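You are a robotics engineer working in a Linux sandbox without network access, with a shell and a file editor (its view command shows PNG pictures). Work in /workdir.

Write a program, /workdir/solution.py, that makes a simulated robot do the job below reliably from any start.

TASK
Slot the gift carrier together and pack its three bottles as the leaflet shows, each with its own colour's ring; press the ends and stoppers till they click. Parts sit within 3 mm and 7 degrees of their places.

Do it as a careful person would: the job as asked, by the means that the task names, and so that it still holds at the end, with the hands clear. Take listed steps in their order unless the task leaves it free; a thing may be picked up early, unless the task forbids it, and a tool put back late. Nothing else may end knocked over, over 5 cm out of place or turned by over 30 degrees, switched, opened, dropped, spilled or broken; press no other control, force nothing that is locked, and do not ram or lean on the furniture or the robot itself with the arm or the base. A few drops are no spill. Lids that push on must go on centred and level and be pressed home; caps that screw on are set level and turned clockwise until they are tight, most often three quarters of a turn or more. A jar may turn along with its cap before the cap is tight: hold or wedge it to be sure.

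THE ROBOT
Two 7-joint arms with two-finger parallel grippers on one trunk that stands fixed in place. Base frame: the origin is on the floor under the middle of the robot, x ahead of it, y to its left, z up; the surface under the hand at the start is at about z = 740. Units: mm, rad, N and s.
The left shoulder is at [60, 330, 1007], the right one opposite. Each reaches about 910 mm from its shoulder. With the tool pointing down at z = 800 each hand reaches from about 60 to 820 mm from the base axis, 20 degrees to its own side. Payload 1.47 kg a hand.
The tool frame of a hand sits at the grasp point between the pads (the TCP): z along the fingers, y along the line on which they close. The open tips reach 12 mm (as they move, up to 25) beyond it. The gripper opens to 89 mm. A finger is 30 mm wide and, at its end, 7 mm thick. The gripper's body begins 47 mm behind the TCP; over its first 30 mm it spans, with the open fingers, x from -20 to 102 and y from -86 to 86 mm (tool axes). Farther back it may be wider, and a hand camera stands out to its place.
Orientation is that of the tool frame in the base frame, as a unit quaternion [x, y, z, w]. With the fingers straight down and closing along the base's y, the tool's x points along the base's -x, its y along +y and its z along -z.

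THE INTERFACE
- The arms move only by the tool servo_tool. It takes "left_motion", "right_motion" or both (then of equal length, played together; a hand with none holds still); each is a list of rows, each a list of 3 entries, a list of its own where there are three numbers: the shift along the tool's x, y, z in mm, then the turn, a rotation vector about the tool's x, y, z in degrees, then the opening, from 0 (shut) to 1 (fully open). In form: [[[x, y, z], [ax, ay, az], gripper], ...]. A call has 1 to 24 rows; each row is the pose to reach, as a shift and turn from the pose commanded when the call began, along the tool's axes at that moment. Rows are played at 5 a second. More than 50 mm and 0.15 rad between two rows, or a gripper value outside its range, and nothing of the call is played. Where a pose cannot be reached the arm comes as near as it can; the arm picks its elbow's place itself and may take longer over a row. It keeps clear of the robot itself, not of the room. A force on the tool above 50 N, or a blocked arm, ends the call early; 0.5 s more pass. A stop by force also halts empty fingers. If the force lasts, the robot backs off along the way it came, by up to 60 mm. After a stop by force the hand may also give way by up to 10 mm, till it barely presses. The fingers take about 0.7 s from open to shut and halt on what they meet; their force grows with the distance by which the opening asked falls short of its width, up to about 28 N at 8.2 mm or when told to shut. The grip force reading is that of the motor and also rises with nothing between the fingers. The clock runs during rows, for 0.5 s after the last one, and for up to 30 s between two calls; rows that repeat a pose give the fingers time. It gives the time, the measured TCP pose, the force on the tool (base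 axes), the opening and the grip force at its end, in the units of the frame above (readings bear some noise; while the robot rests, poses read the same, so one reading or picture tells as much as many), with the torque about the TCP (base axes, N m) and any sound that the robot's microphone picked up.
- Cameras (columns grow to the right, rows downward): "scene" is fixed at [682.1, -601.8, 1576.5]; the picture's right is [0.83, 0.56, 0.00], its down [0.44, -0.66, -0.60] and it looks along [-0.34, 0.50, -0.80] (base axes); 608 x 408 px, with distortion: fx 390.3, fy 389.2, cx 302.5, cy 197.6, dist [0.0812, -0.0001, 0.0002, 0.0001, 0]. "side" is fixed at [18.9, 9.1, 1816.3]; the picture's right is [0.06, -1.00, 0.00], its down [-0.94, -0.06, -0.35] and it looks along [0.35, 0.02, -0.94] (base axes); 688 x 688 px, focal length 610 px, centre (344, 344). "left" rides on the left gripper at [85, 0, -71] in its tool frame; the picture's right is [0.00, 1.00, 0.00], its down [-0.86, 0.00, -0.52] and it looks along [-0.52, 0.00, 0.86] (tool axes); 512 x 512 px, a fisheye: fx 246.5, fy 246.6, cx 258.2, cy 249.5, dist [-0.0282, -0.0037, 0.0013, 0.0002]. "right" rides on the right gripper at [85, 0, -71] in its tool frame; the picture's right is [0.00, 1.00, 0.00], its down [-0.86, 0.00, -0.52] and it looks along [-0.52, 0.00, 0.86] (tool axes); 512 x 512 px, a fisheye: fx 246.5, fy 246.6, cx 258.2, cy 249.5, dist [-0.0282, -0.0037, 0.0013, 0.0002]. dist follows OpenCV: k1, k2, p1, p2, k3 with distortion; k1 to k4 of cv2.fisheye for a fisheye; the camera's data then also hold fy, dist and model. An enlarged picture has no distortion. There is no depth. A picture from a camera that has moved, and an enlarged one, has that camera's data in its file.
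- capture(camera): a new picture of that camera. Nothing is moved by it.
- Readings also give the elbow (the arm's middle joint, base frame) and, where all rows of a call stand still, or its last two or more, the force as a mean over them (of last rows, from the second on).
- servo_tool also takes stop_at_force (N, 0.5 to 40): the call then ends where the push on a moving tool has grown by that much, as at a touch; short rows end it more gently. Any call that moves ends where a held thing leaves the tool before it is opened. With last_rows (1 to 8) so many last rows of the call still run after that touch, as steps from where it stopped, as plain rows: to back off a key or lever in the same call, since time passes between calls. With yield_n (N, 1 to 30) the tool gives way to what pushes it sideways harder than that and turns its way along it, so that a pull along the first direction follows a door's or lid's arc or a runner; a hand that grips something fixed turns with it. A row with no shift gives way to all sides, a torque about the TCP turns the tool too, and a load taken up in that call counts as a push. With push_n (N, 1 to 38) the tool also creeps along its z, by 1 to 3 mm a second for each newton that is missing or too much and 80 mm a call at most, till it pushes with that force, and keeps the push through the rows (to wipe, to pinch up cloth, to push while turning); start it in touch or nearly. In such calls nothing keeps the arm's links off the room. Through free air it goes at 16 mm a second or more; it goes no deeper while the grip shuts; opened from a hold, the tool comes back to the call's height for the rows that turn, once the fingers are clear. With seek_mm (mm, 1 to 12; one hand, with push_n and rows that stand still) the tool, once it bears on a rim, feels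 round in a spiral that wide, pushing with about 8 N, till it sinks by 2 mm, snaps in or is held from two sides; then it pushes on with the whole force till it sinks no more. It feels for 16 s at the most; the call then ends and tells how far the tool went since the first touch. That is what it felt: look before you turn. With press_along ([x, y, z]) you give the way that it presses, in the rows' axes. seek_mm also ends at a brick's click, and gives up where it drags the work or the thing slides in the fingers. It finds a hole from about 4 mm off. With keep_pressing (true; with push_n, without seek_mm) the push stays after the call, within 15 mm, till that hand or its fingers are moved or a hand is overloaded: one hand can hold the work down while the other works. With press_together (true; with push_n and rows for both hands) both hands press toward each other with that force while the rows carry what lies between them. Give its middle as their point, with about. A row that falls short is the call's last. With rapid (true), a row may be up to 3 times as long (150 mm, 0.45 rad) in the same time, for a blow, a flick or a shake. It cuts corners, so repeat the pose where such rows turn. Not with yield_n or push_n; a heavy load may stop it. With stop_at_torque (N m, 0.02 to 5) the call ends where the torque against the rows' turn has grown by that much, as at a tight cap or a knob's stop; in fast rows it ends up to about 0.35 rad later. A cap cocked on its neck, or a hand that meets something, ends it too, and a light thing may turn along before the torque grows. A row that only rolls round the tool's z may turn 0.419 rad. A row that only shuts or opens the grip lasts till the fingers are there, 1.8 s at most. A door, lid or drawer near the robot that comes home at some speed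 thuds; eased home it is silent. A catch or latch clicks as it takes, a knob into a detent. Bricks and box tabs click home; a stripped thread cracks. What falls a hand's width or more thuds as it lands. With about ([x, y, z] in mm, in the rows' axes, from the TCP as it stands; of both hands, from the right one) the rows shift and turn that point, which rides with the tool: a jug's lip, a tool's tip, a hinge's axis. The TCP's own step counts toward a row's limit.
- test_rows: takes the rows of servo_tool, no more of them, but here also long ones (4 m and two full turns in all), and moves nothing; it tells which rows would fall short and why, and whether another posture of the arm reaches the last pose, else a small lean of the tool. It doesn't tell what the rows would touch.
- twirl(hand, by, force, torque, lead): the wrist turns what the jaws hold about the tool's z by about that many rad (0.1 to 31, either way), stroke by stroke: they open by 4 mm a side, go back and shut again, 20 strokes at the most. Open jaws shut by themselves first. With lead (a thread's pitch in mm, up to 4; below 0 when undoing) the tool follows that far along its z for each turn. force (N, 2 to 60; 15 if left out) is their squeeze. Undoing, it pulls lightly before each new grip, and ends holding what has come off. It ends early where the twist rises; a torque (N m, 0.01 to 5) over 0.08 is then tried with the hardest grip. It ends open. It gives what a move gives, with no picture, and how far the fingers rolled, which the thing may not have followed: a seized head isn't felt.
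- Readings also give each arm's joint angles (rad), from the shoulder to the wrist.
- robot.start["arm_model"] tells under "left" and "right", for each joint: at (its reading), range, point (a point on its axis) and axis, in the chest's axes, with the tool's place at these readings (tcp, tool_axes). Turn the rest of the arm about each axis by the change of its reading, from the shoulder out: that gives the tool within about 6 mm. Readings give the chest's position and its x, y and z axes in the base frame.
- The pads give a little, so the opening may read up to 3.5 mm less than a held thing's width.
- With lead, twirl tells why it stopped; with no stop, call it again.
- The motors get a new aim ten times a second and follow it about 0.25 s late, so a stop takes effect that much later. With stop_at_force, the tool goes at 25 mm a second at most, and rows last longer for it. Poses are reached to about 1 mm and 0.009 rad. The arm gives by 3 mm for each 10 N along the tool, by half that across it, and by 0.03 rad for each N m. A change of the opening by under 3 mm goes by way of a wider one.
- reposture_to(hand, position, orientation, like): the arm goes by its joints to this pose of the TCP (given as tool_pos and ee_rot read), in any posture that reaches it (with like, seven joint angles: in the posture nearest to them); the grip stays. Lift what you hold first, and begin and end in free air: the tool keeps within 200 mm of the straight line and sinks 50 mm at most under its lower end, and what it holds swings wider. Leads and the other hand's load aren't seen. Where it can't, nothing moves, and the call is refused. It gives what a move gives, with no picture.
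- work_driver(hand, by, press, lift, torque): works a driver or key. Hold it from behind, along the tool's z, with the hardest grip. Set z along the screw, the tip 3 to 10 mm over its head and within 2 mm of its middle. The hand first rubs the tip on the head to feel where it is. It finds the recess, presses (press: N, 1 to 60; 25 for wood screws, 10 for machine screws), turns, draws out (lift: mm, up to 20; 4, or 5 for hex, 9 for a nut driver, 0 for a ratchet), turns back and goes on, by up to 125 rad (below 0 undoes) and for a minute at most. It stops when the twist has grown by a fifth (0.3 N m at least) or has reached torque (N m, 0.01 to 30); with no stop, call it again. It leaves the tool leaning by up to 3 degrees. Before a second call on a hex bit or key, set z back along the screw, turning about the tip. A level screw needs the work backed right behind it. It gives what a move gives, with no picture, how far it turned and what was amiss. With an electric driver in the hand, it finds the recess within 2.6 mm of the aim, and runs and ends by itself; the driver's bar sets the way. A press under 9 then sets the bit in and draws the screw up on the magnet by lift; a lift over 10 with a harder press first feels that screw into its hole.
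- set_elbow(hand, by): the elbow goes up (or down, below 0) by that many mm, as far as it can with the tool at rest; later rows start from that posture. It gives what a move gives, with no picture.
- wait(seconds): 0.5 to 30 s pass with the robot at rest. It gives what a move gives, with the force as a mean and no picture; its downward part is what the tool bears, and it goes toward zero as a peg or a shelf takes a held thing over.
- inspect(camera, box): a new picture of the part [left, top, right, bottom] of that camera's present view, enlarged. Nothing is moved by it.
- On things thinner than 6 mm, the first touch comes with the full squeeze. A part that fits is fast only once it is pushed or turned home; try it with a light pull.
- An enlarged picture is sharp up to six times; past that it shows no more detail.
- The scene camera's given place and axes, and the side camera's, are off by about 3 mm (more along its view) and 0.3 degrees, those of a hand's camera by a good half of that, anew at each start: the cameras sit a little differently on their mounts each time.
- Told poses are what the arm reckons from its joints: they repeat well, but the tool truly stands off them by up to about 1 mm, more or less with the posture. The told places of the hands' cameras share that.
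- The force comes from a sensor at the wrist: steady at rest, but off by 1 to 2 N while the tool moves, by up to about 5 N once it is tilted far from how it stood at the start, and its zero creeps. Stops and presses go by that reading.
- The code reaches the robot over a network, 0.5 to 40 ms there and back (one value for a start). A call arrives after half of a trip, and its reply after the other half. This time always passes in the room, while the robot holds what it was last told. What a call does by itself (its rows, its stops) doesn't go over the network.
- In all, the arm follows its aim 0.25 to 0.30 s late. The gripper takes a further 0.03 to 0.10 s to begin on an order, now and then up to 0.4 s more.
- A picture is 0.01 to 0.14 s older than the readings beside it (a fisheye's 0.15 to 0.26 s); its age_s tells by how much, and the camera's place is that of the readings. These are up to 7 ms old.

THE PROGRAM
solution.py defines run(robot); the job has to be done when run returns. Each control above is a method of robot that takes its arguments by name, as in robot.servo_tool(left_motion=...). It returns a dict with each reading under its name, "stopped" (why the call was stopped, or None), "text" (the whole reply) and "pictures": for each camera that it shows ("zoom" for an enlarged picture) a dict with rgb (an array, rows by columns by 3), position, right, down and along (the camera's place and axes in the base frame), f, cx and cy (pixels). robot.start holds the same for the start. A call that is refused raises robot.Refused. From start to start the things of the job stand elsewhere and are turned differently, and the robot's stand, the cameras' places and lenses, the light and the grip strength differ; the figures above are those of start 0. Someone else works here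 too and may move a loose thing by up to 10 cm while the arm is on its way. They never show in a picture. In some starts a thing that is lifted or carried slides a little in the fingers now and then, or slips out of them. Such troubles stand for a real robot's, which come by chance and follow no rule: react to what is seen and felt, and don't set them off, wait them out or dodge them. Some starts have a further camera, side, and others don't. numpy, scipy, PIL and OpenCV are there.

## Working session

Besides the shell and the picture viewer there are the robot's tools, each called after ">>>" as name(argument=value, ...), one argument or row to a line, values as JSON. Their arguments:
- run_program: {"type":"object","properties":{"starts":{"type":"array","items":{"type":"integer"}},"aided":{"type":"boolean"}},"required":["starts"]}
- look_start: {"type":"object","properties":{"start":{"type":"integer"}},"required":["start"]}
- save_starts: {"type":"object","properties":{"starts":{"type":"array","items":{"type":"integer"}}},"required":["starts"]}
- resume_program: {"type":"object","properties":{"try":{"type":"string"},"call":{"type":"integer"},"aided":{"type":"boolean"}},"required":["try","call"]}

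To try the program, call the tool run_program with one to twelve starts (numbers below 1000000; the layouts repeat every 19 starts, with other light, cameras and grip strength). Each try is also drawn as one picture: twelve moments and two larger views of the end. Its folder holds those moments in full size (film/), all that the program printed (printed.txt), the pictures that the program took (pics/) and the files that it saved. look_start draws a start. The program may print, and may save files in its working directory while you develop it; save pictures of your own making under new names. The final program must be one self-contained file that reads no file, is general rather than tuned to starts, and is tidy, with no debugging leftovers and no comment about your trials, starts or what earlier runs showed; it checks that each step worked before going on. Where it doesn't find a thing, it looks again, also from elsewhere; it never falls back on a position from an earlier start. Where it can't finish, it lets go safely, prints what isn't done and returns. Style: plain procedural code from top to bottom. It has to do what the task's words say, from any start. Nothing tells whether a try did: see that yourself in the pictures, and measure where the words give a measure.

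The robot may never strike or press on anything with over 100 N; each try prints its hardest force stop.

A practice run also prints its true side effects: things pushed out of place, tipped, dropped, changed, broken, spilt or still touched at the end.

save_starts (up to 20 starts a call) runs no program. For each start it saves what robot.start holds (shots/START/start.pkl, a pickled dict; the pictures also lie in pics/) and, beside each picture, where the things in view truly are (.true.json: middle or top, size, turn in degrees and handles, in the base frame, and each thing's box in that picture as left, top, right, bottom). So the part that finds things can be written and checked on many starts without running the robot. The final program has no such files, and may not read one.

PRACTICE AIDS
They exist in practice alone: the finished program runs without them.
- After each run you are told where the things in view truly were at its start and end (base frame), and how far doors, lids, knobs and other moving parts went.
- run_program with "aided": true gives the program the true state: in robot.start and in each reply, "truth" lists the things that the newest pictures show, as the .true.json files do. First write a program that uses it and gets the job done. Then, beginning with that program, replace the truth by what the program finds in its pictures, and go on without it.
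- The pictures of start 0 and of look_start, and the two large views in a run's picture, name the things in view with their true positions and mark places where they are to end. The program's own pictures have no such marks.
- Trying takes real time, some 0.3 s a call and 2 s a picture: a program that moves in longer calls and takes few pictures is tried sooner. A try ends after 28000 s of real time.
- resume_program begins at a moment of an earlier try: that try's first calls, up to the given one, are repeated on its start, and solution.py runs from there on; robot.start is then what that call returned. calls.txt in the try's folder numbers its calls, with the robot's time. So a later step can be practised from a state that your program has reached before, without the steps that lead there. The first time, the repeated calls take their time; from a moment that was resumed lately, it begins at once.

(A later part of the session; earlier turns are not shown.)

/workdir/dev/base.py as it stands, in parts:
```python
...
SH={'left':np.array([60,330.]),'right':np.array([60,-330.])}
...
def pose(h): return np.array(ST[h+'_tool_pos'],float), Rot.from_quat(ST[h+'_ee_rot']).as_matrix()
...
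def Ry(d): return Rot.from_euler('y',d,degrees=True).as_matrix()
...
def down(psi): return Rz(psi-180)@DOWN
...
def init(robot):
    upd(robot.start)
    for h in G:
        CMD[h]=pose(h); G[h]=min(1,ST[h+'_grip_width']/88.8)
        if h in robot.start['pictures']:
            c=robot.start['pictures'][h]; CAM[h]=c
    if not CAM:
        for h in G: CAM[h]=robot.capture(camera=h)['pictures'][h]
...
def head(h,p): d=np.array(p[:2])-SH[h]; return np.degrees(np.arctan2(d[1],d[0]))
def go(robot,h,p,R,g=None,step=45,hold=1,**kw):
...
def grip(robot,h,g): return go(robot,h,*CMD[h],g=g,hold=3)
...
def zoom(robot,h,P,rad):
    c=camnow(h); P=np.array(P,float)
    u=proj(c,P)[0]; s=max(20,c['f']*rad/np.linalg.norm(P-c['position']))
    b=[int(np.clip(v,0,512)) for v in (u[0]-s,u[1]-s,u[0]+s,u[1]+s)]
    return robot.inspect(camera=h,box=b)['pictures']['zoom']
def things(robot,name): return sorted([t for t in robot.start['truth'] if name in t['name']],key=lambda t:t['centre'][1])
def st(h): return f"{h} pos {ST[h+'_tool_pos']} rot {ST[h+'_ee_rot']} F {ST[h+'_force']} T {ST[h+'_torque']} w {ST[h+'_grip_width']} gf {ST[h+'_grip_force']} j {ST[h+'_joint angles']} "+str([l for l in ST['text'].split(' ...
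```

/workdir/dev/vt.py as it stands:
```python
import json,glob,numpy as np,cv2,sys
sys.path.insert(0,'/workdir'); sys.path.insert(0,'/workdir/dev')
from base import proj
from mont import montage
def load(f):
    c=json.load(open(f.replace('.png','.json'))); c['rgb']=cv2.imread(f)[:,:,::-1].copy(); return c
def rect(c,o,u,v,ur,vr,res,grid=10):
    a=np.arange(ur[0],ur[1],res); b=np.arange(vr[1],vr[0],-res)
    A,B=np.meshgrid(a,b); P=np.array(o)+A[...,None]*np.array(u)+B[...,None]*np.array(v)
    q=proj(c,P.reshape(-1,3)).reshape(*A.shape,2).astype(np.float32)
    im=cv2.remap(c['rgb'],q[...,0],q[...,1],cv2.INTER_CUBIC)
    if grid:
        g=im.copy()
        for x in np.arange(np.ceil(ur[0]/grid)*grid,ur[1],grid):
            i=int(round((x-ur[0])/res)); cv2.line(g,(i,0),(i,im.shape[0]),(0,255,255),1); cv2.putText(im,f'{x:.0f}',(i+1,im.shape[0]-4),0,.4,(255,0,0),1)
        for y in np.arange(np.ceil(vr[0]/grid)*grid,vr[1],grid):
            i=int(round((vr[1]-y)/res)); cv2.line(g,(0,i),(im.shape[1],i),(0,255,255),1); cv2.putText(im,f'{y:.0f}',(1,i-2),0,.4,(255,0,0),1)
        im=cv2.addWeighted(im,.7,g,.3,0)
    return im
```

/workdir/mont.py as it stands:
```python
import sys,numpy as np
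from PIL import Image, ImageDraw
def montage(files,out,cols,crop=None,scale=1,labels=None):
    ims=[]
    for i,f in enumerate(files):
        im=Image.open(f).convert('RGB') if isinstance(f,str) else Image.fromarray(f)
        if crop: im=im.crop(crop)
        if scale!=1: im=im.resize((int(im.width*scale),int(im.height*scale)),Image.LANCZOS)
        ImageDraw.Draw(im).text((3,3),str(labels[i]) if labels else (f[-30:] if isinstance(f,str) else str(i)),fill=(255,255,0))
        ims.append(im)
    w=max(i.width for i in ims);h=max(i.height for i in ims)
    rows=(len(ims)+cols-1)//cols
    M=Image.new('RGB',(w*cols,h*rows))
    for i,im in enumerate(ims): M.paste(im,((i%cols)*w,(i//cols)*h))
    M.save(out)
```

View /workdir/v/a.png

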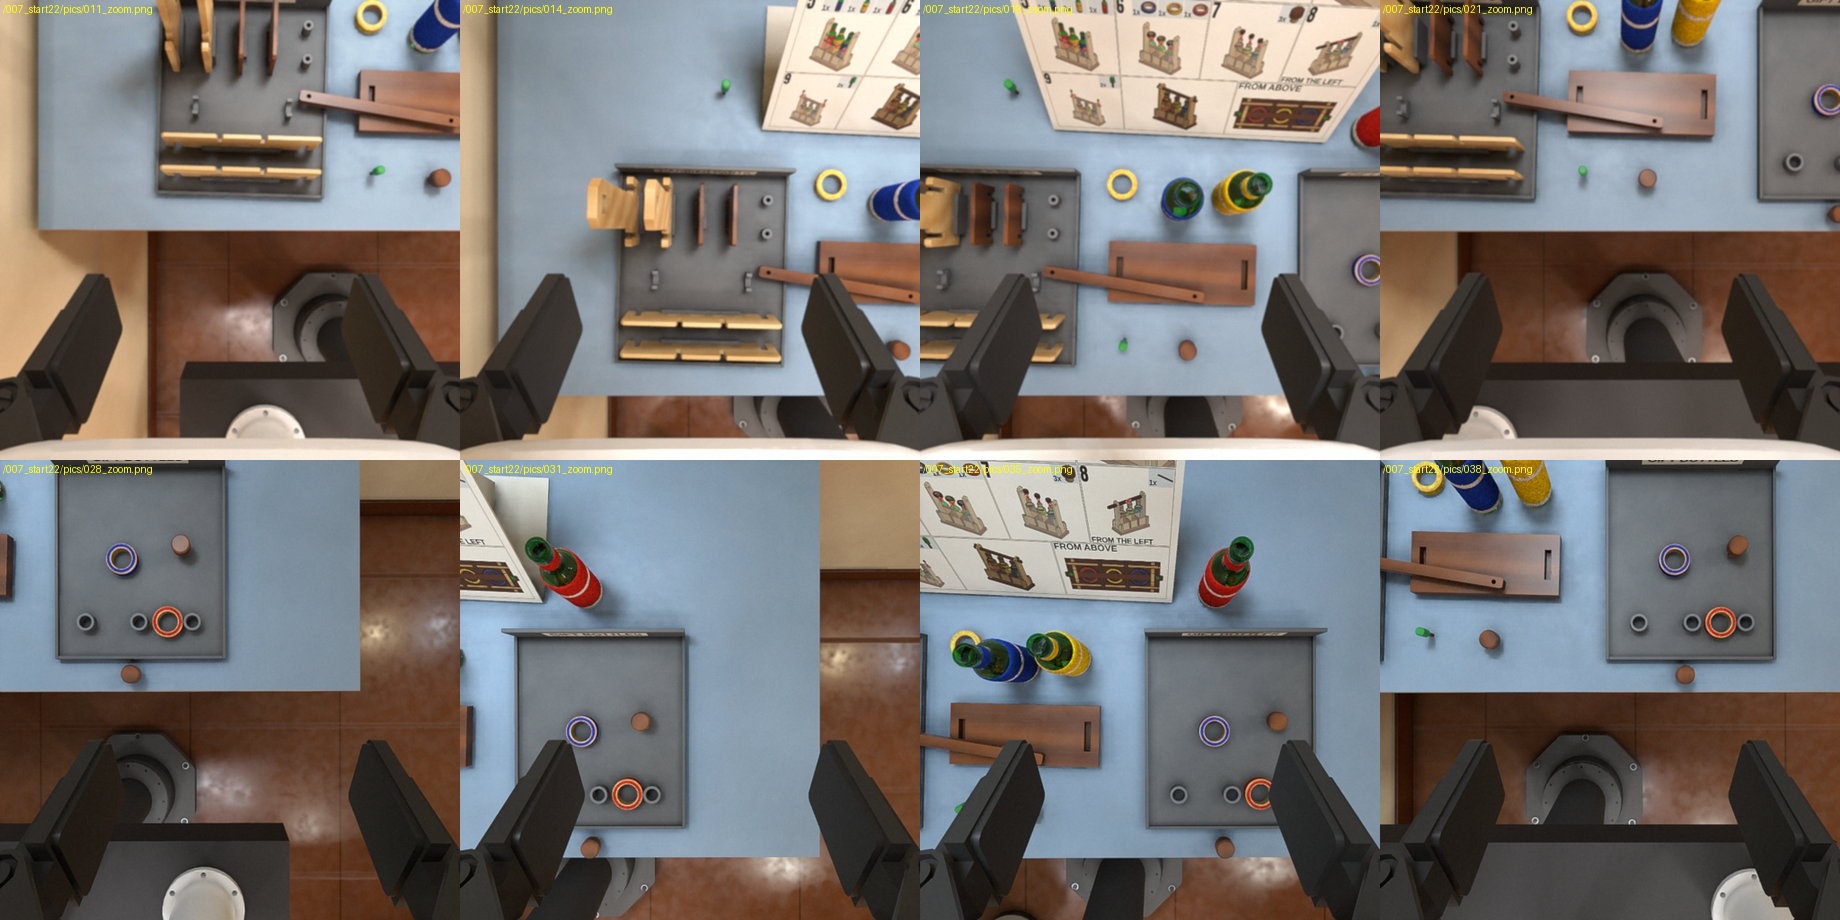

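```bash
cd /workdir
cat > dev/e1.py <<'E'
LOG=open('log.txt','w')
def log(*a): print(*a,file=LOG,flush=True)
def run(robot):
    init(robot); t=time.time()
    RS=Ry(-31.1)@down(0)
    for h,s in (('left',1),('right',-1)):
        p,R=CMD[h]; go(robot,h,[p[0],p[1],1110],R,hold=0)
        go(robot,h,[380,s*400,1110],R,hold=0)
    for h,s in (('left',1),('right',-1)):
        go(robot,h,[380,s*400,1110],down(0),hold=0)
        for x,y in ((400,380),(660,380),(660,120),(400,120)):
            go(robot,h,np.array([x,s*y,1210])-RS@[85,0,-71],RS)
            robot.capture(camera=h)
            robot.inspect(camera=h,box=[116,110,396,390])
        go(robot,h,[380,s*400,1110],RS,hold=0)
    robot.capture(camera='scene')
    f=np.array(things(robot,'floor')[0]['centre'])
    for h,s in (('left',1),('right',-1)):
        d=f[:2]-SH[h]; q=SH[h]+d*min(1,600/np.linalg.norm(d)); a=head(h,q)
        go(robot,h,[*q,1090],down(a-135))
        for k in (-135,-45,45,135):
            go(robot,h,[*q,1020],down(a+k)); log(st(h))
            zoom(robot,h,f,135)
        robot.inspect(camera=h,box=[130,250,386,420])
        grip(robot,h,.3);log(st(h))
        robot.inspect(camera=h,box=[190,255,326,391])
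        if h=='left':
            go(robot,h,[*q,1020],down(a))
            for ax in range(3):
                o=[]
                for d in (0,.3,.6,.9,1.2,.9,.6,.3,0,-.3,-.6):
                    e=np.zeros(3);e[ax]=d
                    go(robot,h,np.array([*q,1020])+e,down(a),hold=0); o.append(np.round(pose(h)[0]-[*q,1020],1).tolist())
                log(ax,o)
        go(robot,h,[*q,1090],down(a),g=1)
        go(robot,h,[380,s*400,1110],RS,hold=0)
    log(time.time()-t)
E
cat dev/base.py dev/e1.py > solution.py
```

```text
(no output)
```

>>> run_program(
  starts=[29,30,31,32,33,34,35,36,37],
  aided=true,
)

```text
start 29: the program ran to its end; ended at 112 s after 98 calls; force stops 0; side effects: none; picture: runs/008_start29/film.png
truly, at the start (base frame, mm): carrier floor middle [413.0, 69.0, 748.0], turned -177.0 degrees; carrier side middle [317.0, 341.0, 771.0], turned -89.0 degrees; carrier divider middle [515.0, 350.0, 772.0], turned -89.0 degrees; handle peg middle [646.0, 466.0, 757.0], turned -58.0 degrees; carrier side middle [362.0, 342.0, 771.0], turned -89.0 degrees; carrier divider middle [516.0, 304.0, 772.0], turned -89.0 degrees; handle peg middle [253.0, 350.0, 757.0], turned 28.0 degrees; handle bar middle [267.0, 71.0, 746.0], turned -92.0 degrees; red gift bottle middle [539.0, -227.0, 821.0], turned 73.0 degrees; red neck ring middle [445.0, -237.0, 752.0], turned -96.0 degrees; yellow gift bottle middle [530.0, -315.0, 821.0], turned -90.0 degrees; yellow neck ring middle [359.0, -52.0, 746.0], turned 73.0 degrees; blue gift bottle middle [520.0, -36.0, 815.0], turned 102.0 degrees; blue neck ring middle [331.0, -269.0, 752.0], turned -12.0 degrees; carrier end middle [513.0, 446.0, 853.0], turned -89.0 degrees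; carrier end middle [514.0, 398.0, 853.0], turned -89.0 degrees
truly, at the end (base frame, mm): carrier floor middle [413.0, 69.0, 748.0], turned -177.0 degrees; carrier side middle [317.0, 341.0, 771.0], turned -89.0 degrees; carrier divider middle [515.0, 350.0, 772.0], turned -89.0 degrees; handle peg middle [646.0, 466.0, 757.0], turned -58.0 degrees; carrier side middle [362.0, 342.0, 771.0], turned -89.0 degrees; carrier divider middle [516.0, 304.0, 772.0], turned -89.0 degrees; handle peg middle [253.0, 350.0, 757.0], turned 28.0 degrees; handle bar middle [267.0, 71.0, 746.0], turned -92.0 degrees; red gift bottle middle [539.0, -227.0, 821.0], turned 73.0 degrees; red neck ring middle [445.0, -237.0, 752.0], turned -96.0 degrees; yellow gift bottle middle [530.0, -315.0, 821.0], turned -90.0 degrees; yellow neck ring middle [359.0, -52.0, 746.0], turned 73.0 degrees; blue gift bottle middle [520.0, -36.0, 815.0], turned 102.0 degrees; blue neck ring middle [331.0, -269.0, 752.0], turned -12.0 degrees; carrier end middle [513.0, 446.0, 853.0], turned -89.0 degrees; carrier end middle [514.0, 398.0, 853.0], turned -89.0 degrees

start 30: the program ran to its end; ended at 117 s after 98 calls; force stops 0; side effects: none; picture: runs/008_start30/film.png
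truly, at the start (base frame, mm): carrier floor middle [444.0, 64.0, 748.0], turned -90.0 degrees; carrier side middle [322.0, 348.0, 771.0], turned -92.0 degrees; carrier divider middle [520.0, 345.0, 772.0], turned -92.0 degrees; handle peg middle [707.0, 307.0, 757.0], turned 105.0 degrees; carrier side middle [367.0, 347.0, 771.0], turned -92.0 degrees; carrier divider middle [518.0, 299.0, 772.0], turned -92.0 degrees; handle peg middle [307.0, 60.0, 757.0], turned 31.0 degrees; handle bar middle [421.0, 345.0, 762.0], turned -92.0 degrees; red gift bottle middle [451.0, -152.0, 821.0], turned 58.0 degrees; red neck ring middle [434.0, -449.0, 746.0], turned 68.0 degrees; yellow gift bottle middle [530.0, -315.0, 821.0], turned -90.0 degrees; yellow neck ring middle [572.0, 109.0, 746.0], turned -116.0 degrees; blue gift bottle middle [319.0, -32.0, 815.0], turned -166.0 degrees; blue neck ring middle [341.0, -434.0, 746.0], turned 93.0 degrees; carrier end middle [523.0, 441.0, 853.0], turned -92.0 degrees; carrier end middle [521.0, 393.0, 853.0], turned -92.0 degrees
truly, at the end (base frame, mm): carrier floor middle [444.0, 64.0, 748.0], turned -90.0 degrees; carrier side middle [322.0, 348.0, 771.0], turned -92.0 degrees; carrier divider middle [520.0, 345.0, 772.0], turned -92.0 degrees; handle peg middle [707.0, 307.0, 757.0], turned 105.0 degrees; carrier side middle [367.0, 347.0, 771.0], turned -92.0 degrees; carrier divider middle [518.0, 299.0, 772.0], turned -92.0 degrees; handle peg middle [307.0, 60.0, 757.0], turned 31.0 degrees; handle bar middle [421.0, 345.0, 762.0], turned -92.0 degrees; red gift bottle middle [451.0, -152.0, 821.0], turned 58.0 degrees; red neck ring middle [434.0, -449.0, 746.0], turned 68.0 degrees; yellow gift bottle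 middle [530.0, -315.0, 821.0], turned -90.0 degrees; yellow neck ring middle [572.0, 109.0, 746.0], turned -116.0 degrees; blue gift bottle middle [319.0, -32.0, 815.0], turned -166.0 degrees; blue neck ring middle [341.0, -434.0, 746.0], turned 93.0 degrees; carrier end middle [523.0, 441.0, 853.0], turned -92.0 degrees; carrier end middle [521.0, 393.0, 853.0], turned -92.0 degrees

start 31: the program ran to its end; ended at 111 s after 97 calls; force stops 0; side effects: none; picture: runs/008_start31/film.png
truly, at the start (base frame, mm): carrier floor middle [410.0, -111.0, 748.0], turned 139.0 degrees; carrier side middle [375.0, 191.0, 771.0], turned -83.0 degrees; carrier divider middle [571.0, 220.0, 772.0], turned -83.0 degrees; handle peg middle [520.0, 135.0, 763.0], turned -52.0 degrees; carrier side middle [420.0, 197.0, 771.0], turned -83.0 degrees; carrier divider middle [577.0, 175.0, 772.0], turned -83.0 degrees; handle peg middle [490.0, 105.0, 763.0], turned -81.0 degrees; handle bar middle [423.0, -4.0, 746.0], turned 166.0 degrees; red gift bottle middle [580.0, -385.0, 821.0], turned -90.0 degrees; red neck ring middle [425.0, -587.0, 746.0], turned 118.0 degrees; yellow gift bottle middle [580.0, -465.0, 821.0], turned -90.0 degrees; yellow neck ring middle [757.0, -473.0, 746.0], turned -32.0 degrees; blue gift bottle middle [580.0, -305.0, 821.0], turned -90.0 degrees; blue neck ring middle [508.0, -367.0, 752.0], turned 90.0 degrees; carrier end middle [559.0, 315.0, 853.0], turned -83.0 degrees; carrier end middle [565.0, 268.0, 853.0], turned -83.0 degrees
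truly, at the end (base frame, mm): carrier floor middle [410.0, -111.0, 748.0], turned 139.0 degrees; carrier side middle [375.0, 191.0, 771.0], turned -83.0 degrees; carrier divider middle [571.0, 220.0, 772.0], turned -83.0 degrees; handle peg middle [520.0, 135.0, 763.0], turned -52.0 degrees; carrier side middle [420.0, 197.0, 771.0], turned -83.0 degrees; carrier divider middle [577.0, 175.0, 772.0], turned -83.0 degrees; handle peg middle [490.0, 105.0, 763.0], turned -81.0 degrees; handle bar middle [423.0, -4.0, 746.0], turned 166.0 degrees; red gift bottle middle [580.0, -385.0, 821.0], turned -90.0 degrees; red neck ring middle [425.0, -587.0, 746.0], turned 118.0 degrees; yellow gift bottle middle [580.0, -465.0, 821.0], turned -90.0 degrees; yellow neck ring middle [757.0, -473.0, 746.0], turned -32.0 degrees; blue gift bottle middle [580.0, -305.0, 821.0], turned -90.0 degrees; blue neck ring middle [508.0, -367.0, 752.0], turned 90.0 degrees; carrier end middle [559.0, 315.0, 853.0], turned -83.0 degrees; carrier end middle [565.0, 268.0, 853.0], turned -83.0 degrees
STOP left stopped in row 7 (left hand): the arm was blocked (forearm on something outside); the commanded pose is now the measured one 273.0 ["left joints allow a turn about the tool's z of: [3.491, -4.538]", 'the left forearm leant on something, up to 28 N', 'stops so far: 1', 'stopped in row 7 (left hand): the arm was blocked (forearm on something outside); the commanded pose is now the measured one']
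STOP left stopped in row 2 (left hand): the arm was blocked (forearm on something outside); the commanded pose is now the measured one 369.1 ["left joints allow a turn about the tool's z of: [3.491, -4.538]", 'the left forearm leant on something, up to 48 N', 'hardest press of base, trunk or arm so far: 38 N', 'stops so far: 2', 'stopped in row 2 (left hand): the arm was blocked (forearm on something outside); the commanded pose is now the measured one']
STOP left stopped in row 10 (left hand): the arm was blocked; the commanded pose is now the measured one 165.2 ["left joints allow a turn about the tool's z of: [4.014, -4.014]", 'the left forearm leant on something, up to 30 N', 'hardest press of base, trunk or arm so far: 38 N', 'stops so far: 3', 'stopped in row 10 (left hand): the arm was blocked; the commanded pose is now the measured one']

start 32: the program ran to its end; ended at 115 s after 98 calls; force stops 0; side effects: none; picture: runs/008_start32/film.png
truly, at the start (base frame, mm): carrier floor middle [384.0, 53.0, 748.0], turned 33.0 degrees; carrier side middle [327.0, 295.0, 771.0], turned -90.0 degrees; carrier divider middle [525.0, 299.0, 772.0], turned -90.0 degrees; handle peg middle [624.0, 364.0, 757.0], turned -21.0 degrees; carrier side middle [372.0, 295.0, 771.0], turned -90.0 degrees; carrier divider middle [525.0, 253.0, 772.0], turned -90.0 degrees; handle peg middle [422.0, 340.0, 763.0], turned 22.0 degrees; handle bar middle [448.0, 438.0, 746.0], turned -179.0 degrees; red gift bottle middle [435.0, -99.0, 815.0], turned -66.0 degrees; red neck ring middle [667.0, -362.0, 746.0], turned 53.0 degrees; yellow gift bottle middle [569.0, -493.0, 815.0], turned 37.0 degrees; yellow neck ring middle [572.0, -19.0, 746.0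], turned 54.0 degrees; blue gift bottle middle [530.0, -205.0, 821.0], turned -90.0 degrees; blue neck ring middle [475.0, -306.0, 752.0], turned -172.0 degrees; carrier end middle [525.0, 395.0, 853.0], turned -90.0 degrees; carrier end middle [525.0, 347.0, 853.0], turned -90.0 degrees
truly, at the end (base frame, mm): carrier floor middle [384.0, 53.0, 748.0], turned 33.0 degrees; carrier side middle [327.0, 295.0, 771.0], turned -90.0 degrees; carrier divider middle [525.0, 299.0, 772.0], turned -90.0 degrees; handle peg middle [624.0, 364.0, 757.0], turned -21.0 degrees; carrier side middle [372.0, 295.0, 771.0], turned -90.0 degrees; carrier divider middle [525.0, 253.0, 772.0], turned -90.0 degrees; handle peg middle [422.0, 340.0, 763.0], turned 22.0 degrees; handle bar middle [448.0, 438.0, 746.0], turned -179.0 degrees; red gift bottle middle [435.0, -99.0, 815.0], turned -66.0 degrees; red neck ring middle [667.0, -362.0, 746.0], turned 53.0 degrees; yellow gift bottle middle [569.0, -493.0, 815.0], turned 37.0 degrees; yellow neck ring middle [572.0, -19.0, 746.0], turned 54.0 degrees; blue gift bottle middle [530.0, -205.0, 821.0], turned -90.0 degrees; blue neck ring middle [475.0, -306.0, 752.0], turned -172.0 degrees; carrier end middle [525.0, 395.0, 853.0], turned -90.0 degrees; carrier end middle [525.0, 347.0, 853.0], turned -90.0 degrees

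start 33: the program ran to its end; ended at 112 s after 98 calls; force stops 0; side effects: none; picture: runs/008_start33/film.png
truly, at the start (base frame, mm): carrier floor middle [533.0, 41.0, 748.0], turned 6.0 degrees; carrier side middle [414.0, 260.0, 771.0], turned -87.0 degrees; carrier divider middle [612.0, 274.0, 772.0], turned -87.0 degrees; handle peg middle [808.0, 203.0, 757.0], turned 16.0 degrees; carrier side middle [459.0, 262.0, 771.0], turned -87.0 degrees; carrier divider middle [614.0, 228.0, 772.0], turned -87.0 degrees; handle peg middle [443.0, -62.0, 757.0], turned -29.0 degrees; handle bar middle [514.0, 265.0, 762.0], turned -87.0 degrees; red gift bottle middle [630.0, -335.0, 821.0], turned -90.0 degrees; red neck ring middle [497.0, -513.0, 746.0], turned -134.0 degrees; yellow gift bottle middle [536.0, -103.0, 815.0], turned -43.0 degrees; yellow neck ring middle [412.0, -140.0, 746.0], turned -86.0 degrees; blue gift bottle middle [599.0, -254.0, 821.0], turned -32.0 degrees; blue neck ring middle [383.0, -66.0, 746.0], turned -150.0 degrees; carrier end middle [607.0, 370.0, 853.0], turned -87.0 degrees; carrier end middle [610.0, 322.0, 853.0], turned -87.0 degrees
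truly, at the end (base frame, mm): carrier floor middle [533.0, 41.0, 748.0], turned 6.0 degrees; carrier side middle [414.0, 260.0, 771.0], turned -87.0 degrees; carrier divider middle [612.0, 274.0, 772.0], turned -87.0 degrees; handle peg middle [808.0, 203.0, 757.0], turned 16.0 degrees; carrier side middle [459.0, 262.0, 771.0], turned -87.0 degrees; carrier divider middle [614.0, 228.0, 772.0], turned -87.0 degrees; handle peg middle [443.0, -62.0, 757.0], turned -29.0 degrees; handle bar middle [514.0, 265.0, 762.0], turned -87.0 degrees; red gift bottle middle [630.0, -335.0, 821.0], turned -90.0 degrees; red neck ring middle [497.0, -513.0, 746.0], turned -134.0 degrees; yellow gift bottle middle [536.0, -103.0, 815.0], turned -43.0 degrees; yellow neck ring middle [412.0, -140.0, 746.0], turned -86.0 degrees; blue gift bottle middle [599.0, -254.0, 821.0], turned -32.0 degrees; blue neck ring middle [383.0, -66.0, 746.0], turned -150.0 degrees; carrier end middle [607.0, 370.0, 853.0], turned -87.0 degrees; carrier end middle [610.0, 322.0, 853.0], turned -87.0 degrees
STOP left stopped in row 8 (left hand): the arm was blocked (forearm on something outside); the commanded pose is now the measured one 139.5 ["left joints allow a turn about the tool's z of: [4.014, -4.014]", 'the left forearm leant on something, up to 46 N', 'hardest press of base, trunk or arm so far: 42 N', 'stops so far: 1', 'stopped in row 8 (left hand): the arm was blocked (forearm on something outside); the commanded pose is now the measured one']
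STOP right stopped in row 3 (left hand): the arm was blocked (forearm on something outside); the commanded pose is now the measured one 414.7 ["right joints allow a turn about the tool's z of: [2.793, -3.665]", 'the left forearm leant on something, up to 58 N', 'hardest press of base, trunk or arm so far: 53 N', 'stops so far: 2', 'stopped in row 3 (left hand): the arm was blocked (forearm on something outside); the commanded pose is now the measured one']

start 34: the program ran to its end; ended at 109 s after 98 calls; force stops 0; side effects: none; picture: runs/008_start34/film.png
truly, at the start (base frame, mm): carrier floor middle [389.0, 138.0, 748.0], turned -176.0 degrees; carrier side middle [296.0, 363.0, 771.0], turned -89.0 degrees; carrier divider middle [494.0, 370.0, 772.0], turned -89.0 degrees; handle peg middle [467.0, -28.0, 757.0], turned -95.0 degrees; carrier side middle [341.0, 364.0, 771.0], turned -89.0 degrees; carrier divider middle [495.0, 324.0, 772.0], turned -89.0 degrees; handle peg middle [362.0, 34.0, 757.0], turned -155.0 degrees; handle bar middle [396.0, 365.0, 762.0], turned -89.0 degrees; red gift bottle middle [530.0, -185.0, 821.0], turned -90.0 degrees; red neck ring middle [472.0, 20.0, 746.0], turned 92.0 degrees; yellow gift bottle middle [530.0, -265.0, 821.0], turned -90.0 degrees; yellow neck ring middle [343.0, -140.0, 752.0], turned -117.0 degrees; blue gift bottle middle [286.0, 1.0, 815.0], turned -126.0 degrees; blue neck ring middle [580.0, -360.0, 746.0], turned -102.0 degrees; carrier end middle [493.0, 466.0, 853.0], turned -89.0 degrees; carrier end middle [493.0, 418.0, 853.0], turned -89.0 degrees
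truly, at the end (base frame, mm): carrier floor middle [389.0, 138.0, 748.0], turned -176.0 degrees; carrier side middle [296.0, 363.0, 771.0], turned -89.0 degrees; carrier divider middle [494.0, 370.0, 772.0], turned -89.0 degrees; handle peg middle [467.0, -28.0, 757.0], turned -95.0 degrees; carrier side middle [341.0, 364.0, 771.0], turned -89.0 degrees; carrier divider middle [495.0, 324.0, 772.0], turned -89.0 degrees; handle peg middle [362.0, 34.0, 757.0], turned -155.0 degrees; handle bar middle [396.0, 365.0, 762.0], turned -89.0 degrees; red gift bottle middle [530.0, -185.0, 821.0], turned -90.0 degrees; red neck ring middle [472.0, 20.0, 746.0], turned 92.0 degrees; yellow gift bottle middle [530.0, -265.0, 821.0], turned -90.0 degrees; yellow neck ring middle [343.0, -140.0, 752.0], turned -117.0 degrees; blue gift bottle middle [286.0, 1.0, 815.0], turned -126.0 degrees; blue neck ring middle [580.0, -360.0, 746.0], turned -102.0 degrees; carrier end middle [493.0, 466.0, 853.0], turned -89.0 degrees; carrier end middle [493.0, 418.0, 853.0], turned -89.0 degrees

start 35: the program ran to its end; ended at 117 s after 98 calls; force stops 0; side effects: none; picture: runs/008_start35/film.png
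truly, at the start (base frame, mm): carrier floor middle [420.0, 53.0, 748.0], turned 92.0 degrees; carrier side middle [374.0, 333.0, 771.0], turned -89.0 degrees; carrier divider middle [572.0, 339.0, 772.0], turned -89.0 degrees; handle peg middle [614.0, 487.0, 757.0], turned 48.0 degrees; carrier side middle [419.0, 333.0, 771.0], turned -89.0 degrees; carrier divider middle [573.0, 293.0, 772.0], turned -89.0 degrees; handle peg middle [351.0, 318.0, 763.0], turned 168.0 degrees; handle bar middle [501.0, 207.0, 757.0], turned -92.0 degrees; red gift bottle middle [580.0, -235.0, 821.0], turned -90.0 degrees; red neck ring middle [478.0, -390.0, 746.0], turned 79.0 degrees; yellow gift bottle middle [558.0, -315.0, 821.0], turned -123.0 degrees; yellow neck ring middle [455.0, -186.0, 752.0], turned -122.0 degrees; blue gift bottle middle [711.0, -260.0, 815.0], turned 146.0 degrees; blue neck ring middle [596.0, -62.0, 746.0], turned -178.0 degrees; carrier end middle [571.0, 435.0, 853.0], turned -89.0 degrees; carrier end middle [572.0, 387.0, 853.0], turned -89.0 degrees
truly, at the end (base frame, mm): carrier floor middle [420.0, 53.0, 748.0], turned 92.0 degrees; carrier side middle [374.0, 333.0, 771.0], turned -89.0 degrees; carrier divider middle [572.0, 339.0, 772.0], turned -89.0 degrees; handle peg middle [614.0, 487.0, 757.0], turned 48.0 degrees; carrier side middle [419.0, 333.0, 771.0], turned -89.0 degrees; carrier divider middle [573.0, 293.0, 772.0], turned -89.0 degrees; handle peg middle [351.0, 318.0, 763.0], turned 168.0 degrees; handle bar middle [501.0, 207.0, 757.0], turned -92.0 degrees; red gift bottle middle [580.0, -235.0, 821.0], turned -90.0 degrees; red neck ring middle [478.0, -390.0, 746.0], turned 79.0 degrees; yellow gift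 bottle middle [558.0, -315.0, 821.0], turned -123.0 degrees; yellow neck ring middle [455.0, -186.0, 752.0], turned -122.0 degrees; blue gift bottle middle [711.0, -260.0, 815.0], turned 146.0 degrees; blue neck ring middle [596.0, -62.0, 746.0], turned -178.0 degrees; carrier end middle [571.0, 435.0, 853.0], turned -89.0 degrees; carrier end middle [572.0, 387.0, 853.0], turned -89.0 degrees

start 36: the program ran to its end; ended at 115 s after 98 calls; force stops 0; side effects: none; picture: runs/008_start36/film.png
truly, at the start (base frame, mm): carrier floor middle [565.0, 8.0, 748.0], turned 5.0 degrees; carrier side middle [427.0, 345.0, 771.0], turned -90.0 degrees; carrier divider middle [625.0, 349.0, 772.0], turned -90.0 degrees; handle peg middle [671.0, 141.0, 757.0], turned -51.0 degrees; carrier side middle [472.0, 345.0, 771.0], turned -90.0 degrees; carrier divider middle [625.0, 303.0, 772.0], turned -90.0 degrees; handle peg middle [699.0, 99.0, 757.0], turned 115.0 degrees; handle bar middle [527.0, 488.0, 746.0], turned -180.0 degrees; red gift bottle middle [537.0, -258.0, 821.0], turned 13.0 degrees; red neck ring middle [422.0, -416.0, 746.0], turned 69.0 degrees; yellow gift bottle middle [630.0, -315.0, 821.0], turned -90.0 degrees; yellow neck ring middle [519.0, -167.0, 752.0], turned -123.0 degrees; blue gift bottle middle [575.0, 139.0, 815.0], turned -5.0 degrees; blue neck ring middle [555.0, -336.0, 752.0], turned 165.0 degrees; carrier end middle [625.0, 445.0, 853.0], turned -90.0 degrees; carrier end middle [625.0, 397.0, 853.0], turned -90.0 degrees
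truly, at the end (base frame, mm): carrier floor middle [565.0, 8.0, 748.0], turned 5.0 degrees; carrier side middle [427.0, 345.0, 771.0], turned -90.0 degrees; carrier divider middle [625.0, 349.0, 772.0], turned -90.0 degrees; handle peg middle [671.0, 141.0, 757.0], turned -51.0 degrees; carrier side middle [472.0, 345.0, 771.0], turned -90.0 degrees; carrier divider middle [625.0, 303.0, 772.0], turned -90.0 degrees; handle peg middle [699.0, 99.0, 757.0], turned 115.0 degrees; handle bar middle [527.0, 488.0, 746.0], turned -180.0 degrees; red gift bottle middle [537.0, -258.0, 821.0], turned 13.0 degrees; red neck ring middle [422.0, -416.0, 746.0], turned 69.0 degrees; yellow gift bottle middle [630.0, -315.0, 821.0], turned -90.0 degrees; yellow neck ring middle [519.0, -167.0, 752.0], turned -123.0 degrees; blue gift bottle middle [575.0, 139.0, 815.0], turned -5.0 degrees; blue neck ring middle [555.0, -336.0, 752.0], turned 165.0 degrees; carrier end middle [625.0, 445.0, 853.0], turned -90.0 degrees; carrier end middle [625.0, 397.0, 853.0], turned -90.0 degrees

start 37: the program ran to its end; ended at 113 s after 98 calls; force stops 0; side effects: none; picture: runs/008_start37/film.png
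truly, at the start (base frame, mm): carrier floor middle [538.0, 82.0, 748.0], turned -83.0 degrees; carrier side middle [479.0, 405.0, 771.0], turned -93.0 degrees; carrier divider middle [677.0, 399.0, 772.0], turned -93.0 degrees; handle peg middle [427.0, 112.0, 757.0], turned -61.0 degrees; carrier side middle [524.0, 403.0, 771.0], turned -93.0 degrees; carrier divider middle [675.0, 353.0, 772.0], turned -93.0 degrees; handle peg middle [698.0, 191.0, 757.0], turned 103.0 degrees; handle bar middle [561.0, 105.0, 762.0], turned -90.0 degrees; red gift bottle middle [680.0, -185.0, 821.0], turned -90.0 degrees; red neck ring middle [799.0, -207.0, 746.0], turned 64.0 degrees; yellow gift bottle middle [680.0, -265.0, 821.0], turned -90.0 degrees; yellow neck ring middle [588.0, -391.0, 746.0], turned -173.0 degrees; blue gift bottle middle [680.0, -105.0, 821.0], turned -90.0 degrees; blue neck ring middle [650.0, -26.0, 746.0], turned 116.0 degrees; carrier end middle [682.0, 495.0, 853.0], turned -93.0 degrees; carrier end middle [680.0, 447.0, 853.0], turned -93.0 degrees
truly, at the end (base frame, mm): carrier floor middle [538.0, 82.0, 748.0], turned -83.0 degrees; carrier side middle [479.0, 405.0, 771.0], turned -93.0 degrees; carrier divider middle [677.0, 399.0, 772.0], turned -93.0 degrees; handle peg middle [427.0, 112.0, 757.0], turned -61.0 degrees; carrier side middle [524.0, 403.0, 771.0], turned -93.0 degrees; carrier divider middle [675.0, 353.0, 772.0], turned -93.0 degrees; handle peg middle [698.0, 191.0, 757.0], turned 103.0 degrees; handle bar middle [561.0, 105.0, 762.0], turned -90.0 degrees; red gift bottle middle [680.0, -185.0, 821.0], turned -90.0 degrees; red neck ring middle [799.0, -207.0, 746.0], turned 64.0 degrees; yellow gift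 bottle middle [680.0, -265.0, 821.0], turned -90.0 degrees; yellow neck ring middle [588.0, -391.0, 746.0], turned -173.0 degrees; blue gift bottle middle [680.0, -105.0, 821.0], turned -90.0 degrees; blue neck ring middle [650.0, -26.0, 746.0], turned 116.0 degrees; carrier end middle [682.0, 495.0, 853.0], turned -93.0 degrees; carrier end middle [680.0, 447.0, 853.0], turned -93.0 degrees
```

```bash
cd /workdir; d=$(ls -d runs/*start35); grep -v "^left\|^right" $d/log.txt;  grep -v "^left\|^right" runs/*start31/log.txt; ls $d/pics | grep png | tr '\n' ' '; python3 -c "
from mont import *
import glob
montage(sorted(glob.glob('$d/pics/*zoom.png'))[8:],'v/a.png',4,None,.8)"
```

```text
0 [[-0.1, -0.2, -0.1], [-0.1, -0.2, -0.1], [0.9, 0.4, 0.0], [0.8, 0.3, 0.1], [0.8, 0.3, 0.1], [0.8, 0.3, 0.1], [0.8, 0.3, 0.1], [0.8, 0.3, 0.1], [-0.2, -0.2, 0.2], [-0.2, -0.1, 0.2], [-0.2, -0.1, 0.2]]
1 [[-0.2, -0.1, 0.2], [-0.2, -0.1, 0.2], [-0.2, -0.1, 0.2], [-0.2, -0.1, 0.2], [0.2, 1.2, -0.1], [0.3, 1.2, -0.1], [-0.1, -0.1, 0.1], [-0.2, -0.1, 0.1], [-0.2, -0.1, 0.1], [-0.2, -0.1, 0.1], [0.3, -1.1, 0.2]]
2 [[-0.2, -0.2, 0.1], [-0.1, -0.1, 0.1], [-0.3, -0.2, 1.1], [-0.3, -0.2, 1.1], [-0.3, -0.2, 1.1], [-0.3, -0.2, 1.1], [-0.3, -0.2, 1.1], [-0.3, -0.2, 1.1], [0.0, -0.1, 0.0], [-0.1, -0.1, 0.1], [-0.1, -0.1, 0.1]]
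146.72347831726074
0 [[0.2, -0.1, 0.1], [0.2, -0.1, 0.1], [0.2, -0.1, 0.1], [1.3, 0.2, 0.2], [1.2, 0.1, 0.2], [1.2, 0.1, 0.2], [1.2, 0.1, 0.2], [0.2, -0.3, 0.1], [0.5, -0.1, 0.1], [0.5, -0.1, 0.0], [-0.7, -0.2, 0.0]]
1 [[0.7, -0.1, 0.3], [0.6, -0.2, 0.3], [0.2, 0.8, 0.1], [0.1, 0.8, 0.1], [0.1, 0.8, 0.1], [0.1, 0.8, 0.1], [0.1, 0.8, 0.1], [0.6, -0.1, 0.2], [0.6, -0.1, 0.2], [0.6, -0.1, 0.2], [0.6, -0.1, 0.2]]
2 [[0.6, -0.1, 0.2], [0.6, -0.1, 0.2], [0.6, -0.1, 0.2], [0.5, -0.1, 1.5], [0.5, -0.1, 1.5], [0.5, -0.1, 1.5], [0.6, -0.1, 1.5], [0.7, 0.0, 0.2], [0.6, 0.0, 0.2], [0.7, 0.0, 0.2], [0.6, -0.1, -0.7]]
136.78380632400513
000_left.png 000_right.png 000_scene.png 000_side.png 010_left.png 011_zoom.png 013_left.png 014_zoom.png 017_left.png 018_zoom.png 020_left.png 021_zoom.png 028_right.png 029_zoom.png 031_right.png 032_zoom.png 035_right.png 036_zoom.png 038_right.png 039_zoom.png 041_scene.png 046_zoom.png 048_zoom.png 051_zoom.png 053_zoom.png 054_zoom.png 057_zoom.png 102_zoom.png 105_zoom.png 107_zoom.png 110_zoom.png 111_zoom.png 113_zoom.png 
```

View /workdir/v/a.png

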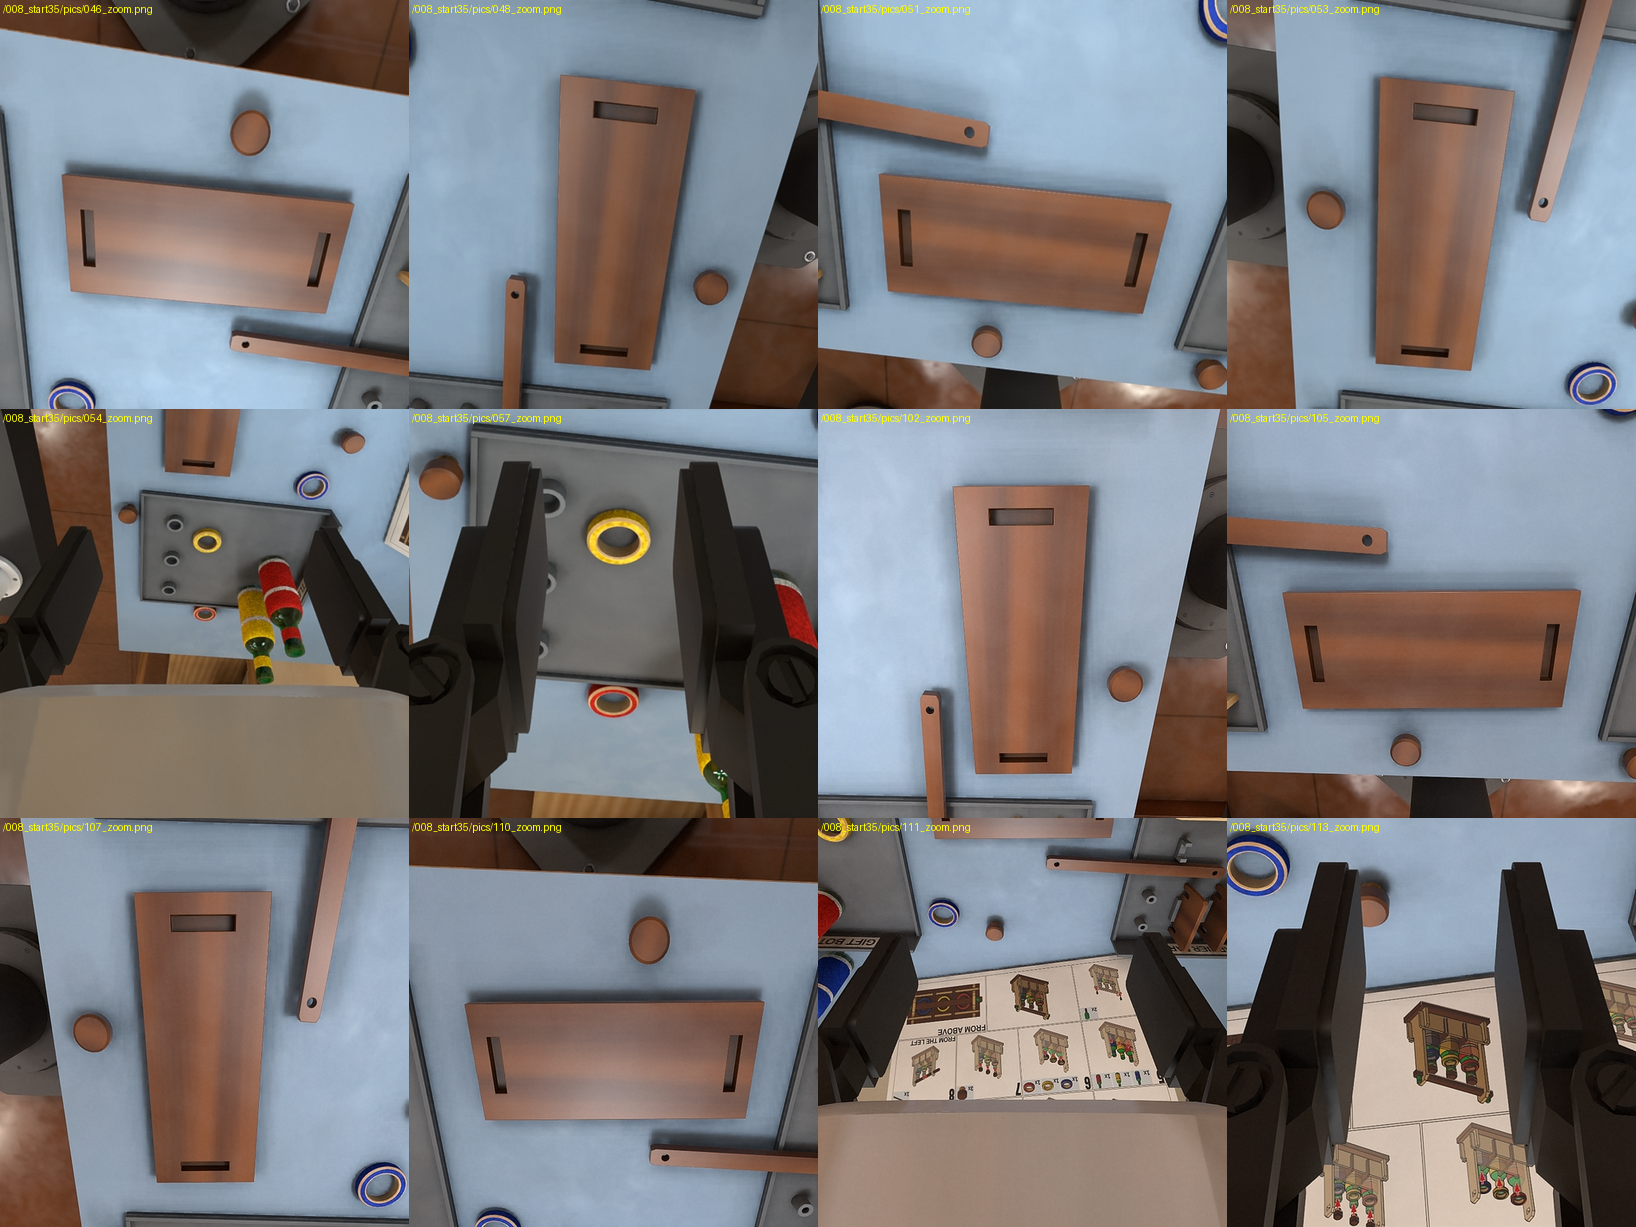

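```bash
cd /workdir
grep "^left" runs/008_start31/log.txt | cut -c1-220 | sed 's/rot \[[^]]*\]//;s/F \[.*gf//' | head -3; python3 -c "
import sys; sys.path.insert(0,'dev')
from vt import *
import pickle
for i in range(19):
    s=pickle.load(open(f'shots/{i}/start.pkl','rb')); print(i,s['left_elbow'],s['right_elbow'],s['left_joint angles'][:3])
ims=[]
for s in ('007_start25','008_start31','008_start33','007_start19','007_start28','007_start21'):
    f=sorted(glob.glob(f'runs/{s}/pics/0[1-2]*_left.png'))[1]
    ims.append(rect(load(f),[0,0,740],[0,-1,0],[1,0,0],(-900,100),(100,1300),2.2,100))
montage(ims,'v/a.png',4,labels=[6,12,14,0,9,2])
"; ls runs/008_start31/film
```

```text
left pos [385.5, 304.3, 1106.5]   0.1 j [0.4, -0.901, -0.182, 2.485, -0.281, 1.126, -0.304] ['clock: 42.4', 'the left forearm leant on s
left pos [410.2, -111.3, 1019.6]   0.0 j [0.777, 0.302, 0.15, 1.508, -0.047, 1.337, -0.756] ['clock: 45.5', 'hardest press of base, trun
left pos [410.6, -110.8, 1020.3]   0.1 j [0.899, 0.298, 0.002, 1.508, -0.003, 1.337, 0.789] ['clock: 48.7', 'hardest press of base, trun
0 [38.8, 363.1, 1302.1] [95.0, -389.9, 1297.0] [0.675, -0.297, -0.244]
1 [56.0, 447.9, 1279.8] [76.8, -330.1, 1304.0] [1.203, -0.508, -0.838]
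2 [40.1, 363.0, 1302.0] [65.1, -485.1, 1260.9] [0.677, -0.293, -0.246]
3 [41.0, 317.2, 1304.0] [75.9, -345.3, 1304.0] [-0.714, -0.253, -0.056]
4 [114.0, 443.1, 1277.2] [77.1, -325.9, 1304.0] [1.62, -0.471, -1.189]
5 [75.0, 351.0, 1303.9] [80.0, -473.0, 1267.2] [1.007, -0.19, -0.482]
6 [60.9, 321.0, 1304.9] [61.1, -469.0, 1270.1] [0.571, -0.157, 0.129]
7 [-26.0, 234.0, 1274.9] [206.1, -460.1, 1231.0] [-0.817, -0.625, 0.052]
8 [45.9, 395.0, 1297.1] [107.9, -515.9, 1235.2] [1.063, -0.382, -0.384]
9 [77.0, 318.9, 1303.9] [42.0, -511.0, 1242.9] [0.461, -0.108, 0.031]
10 [111.0, 450.2, 1274.9] [85.9, -445.0, 1280.1] [1.592, -0.492, -1.176]
11 [24.0, 373.9, 1299.0] [77.9, -325.1, 1303.9] [0.654, -0.358, -0.257]
12 [133.1, 279.0, 1291.1] [17.0, -173.0, 1256.1] [0.503, 0.131, 0.187]
13 [127.1, 314.9, 1297.2] [79.1, -450.9, 1278.0] [0.049, 0.056, 0.23]
14 [48.1, 390.9, 1297.9] [80.1, -452.0, 1278.0] [1.061, -0.363, -0.38]
15 [18.9, 379.1, 1298.1] [91.9, -403.1, 1294.0] [0.656, -0.382, -0.274]
16 [47.9, 356.9, 1303.0] [93.0, -416.2, 1290.0] [0.691, -0.26, -0.244]
17 [59.1, 346.0, 1303.9] [96.0, -386.1, 1297.0] [0.703, -0.209, -0.23]
18 [36.0, 431.2, 1286.0] [83.9, -317.1, 1302.9] [1.059, -0.492, -0.574]
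00_0s.png
01_12s.png
02_19s.png
03_34s.png
04_46s.png
05_52s.png
06_63s.png
07_69s.png
08_79s.png
09_93s.png
10_99s.png
11_111s.png
```

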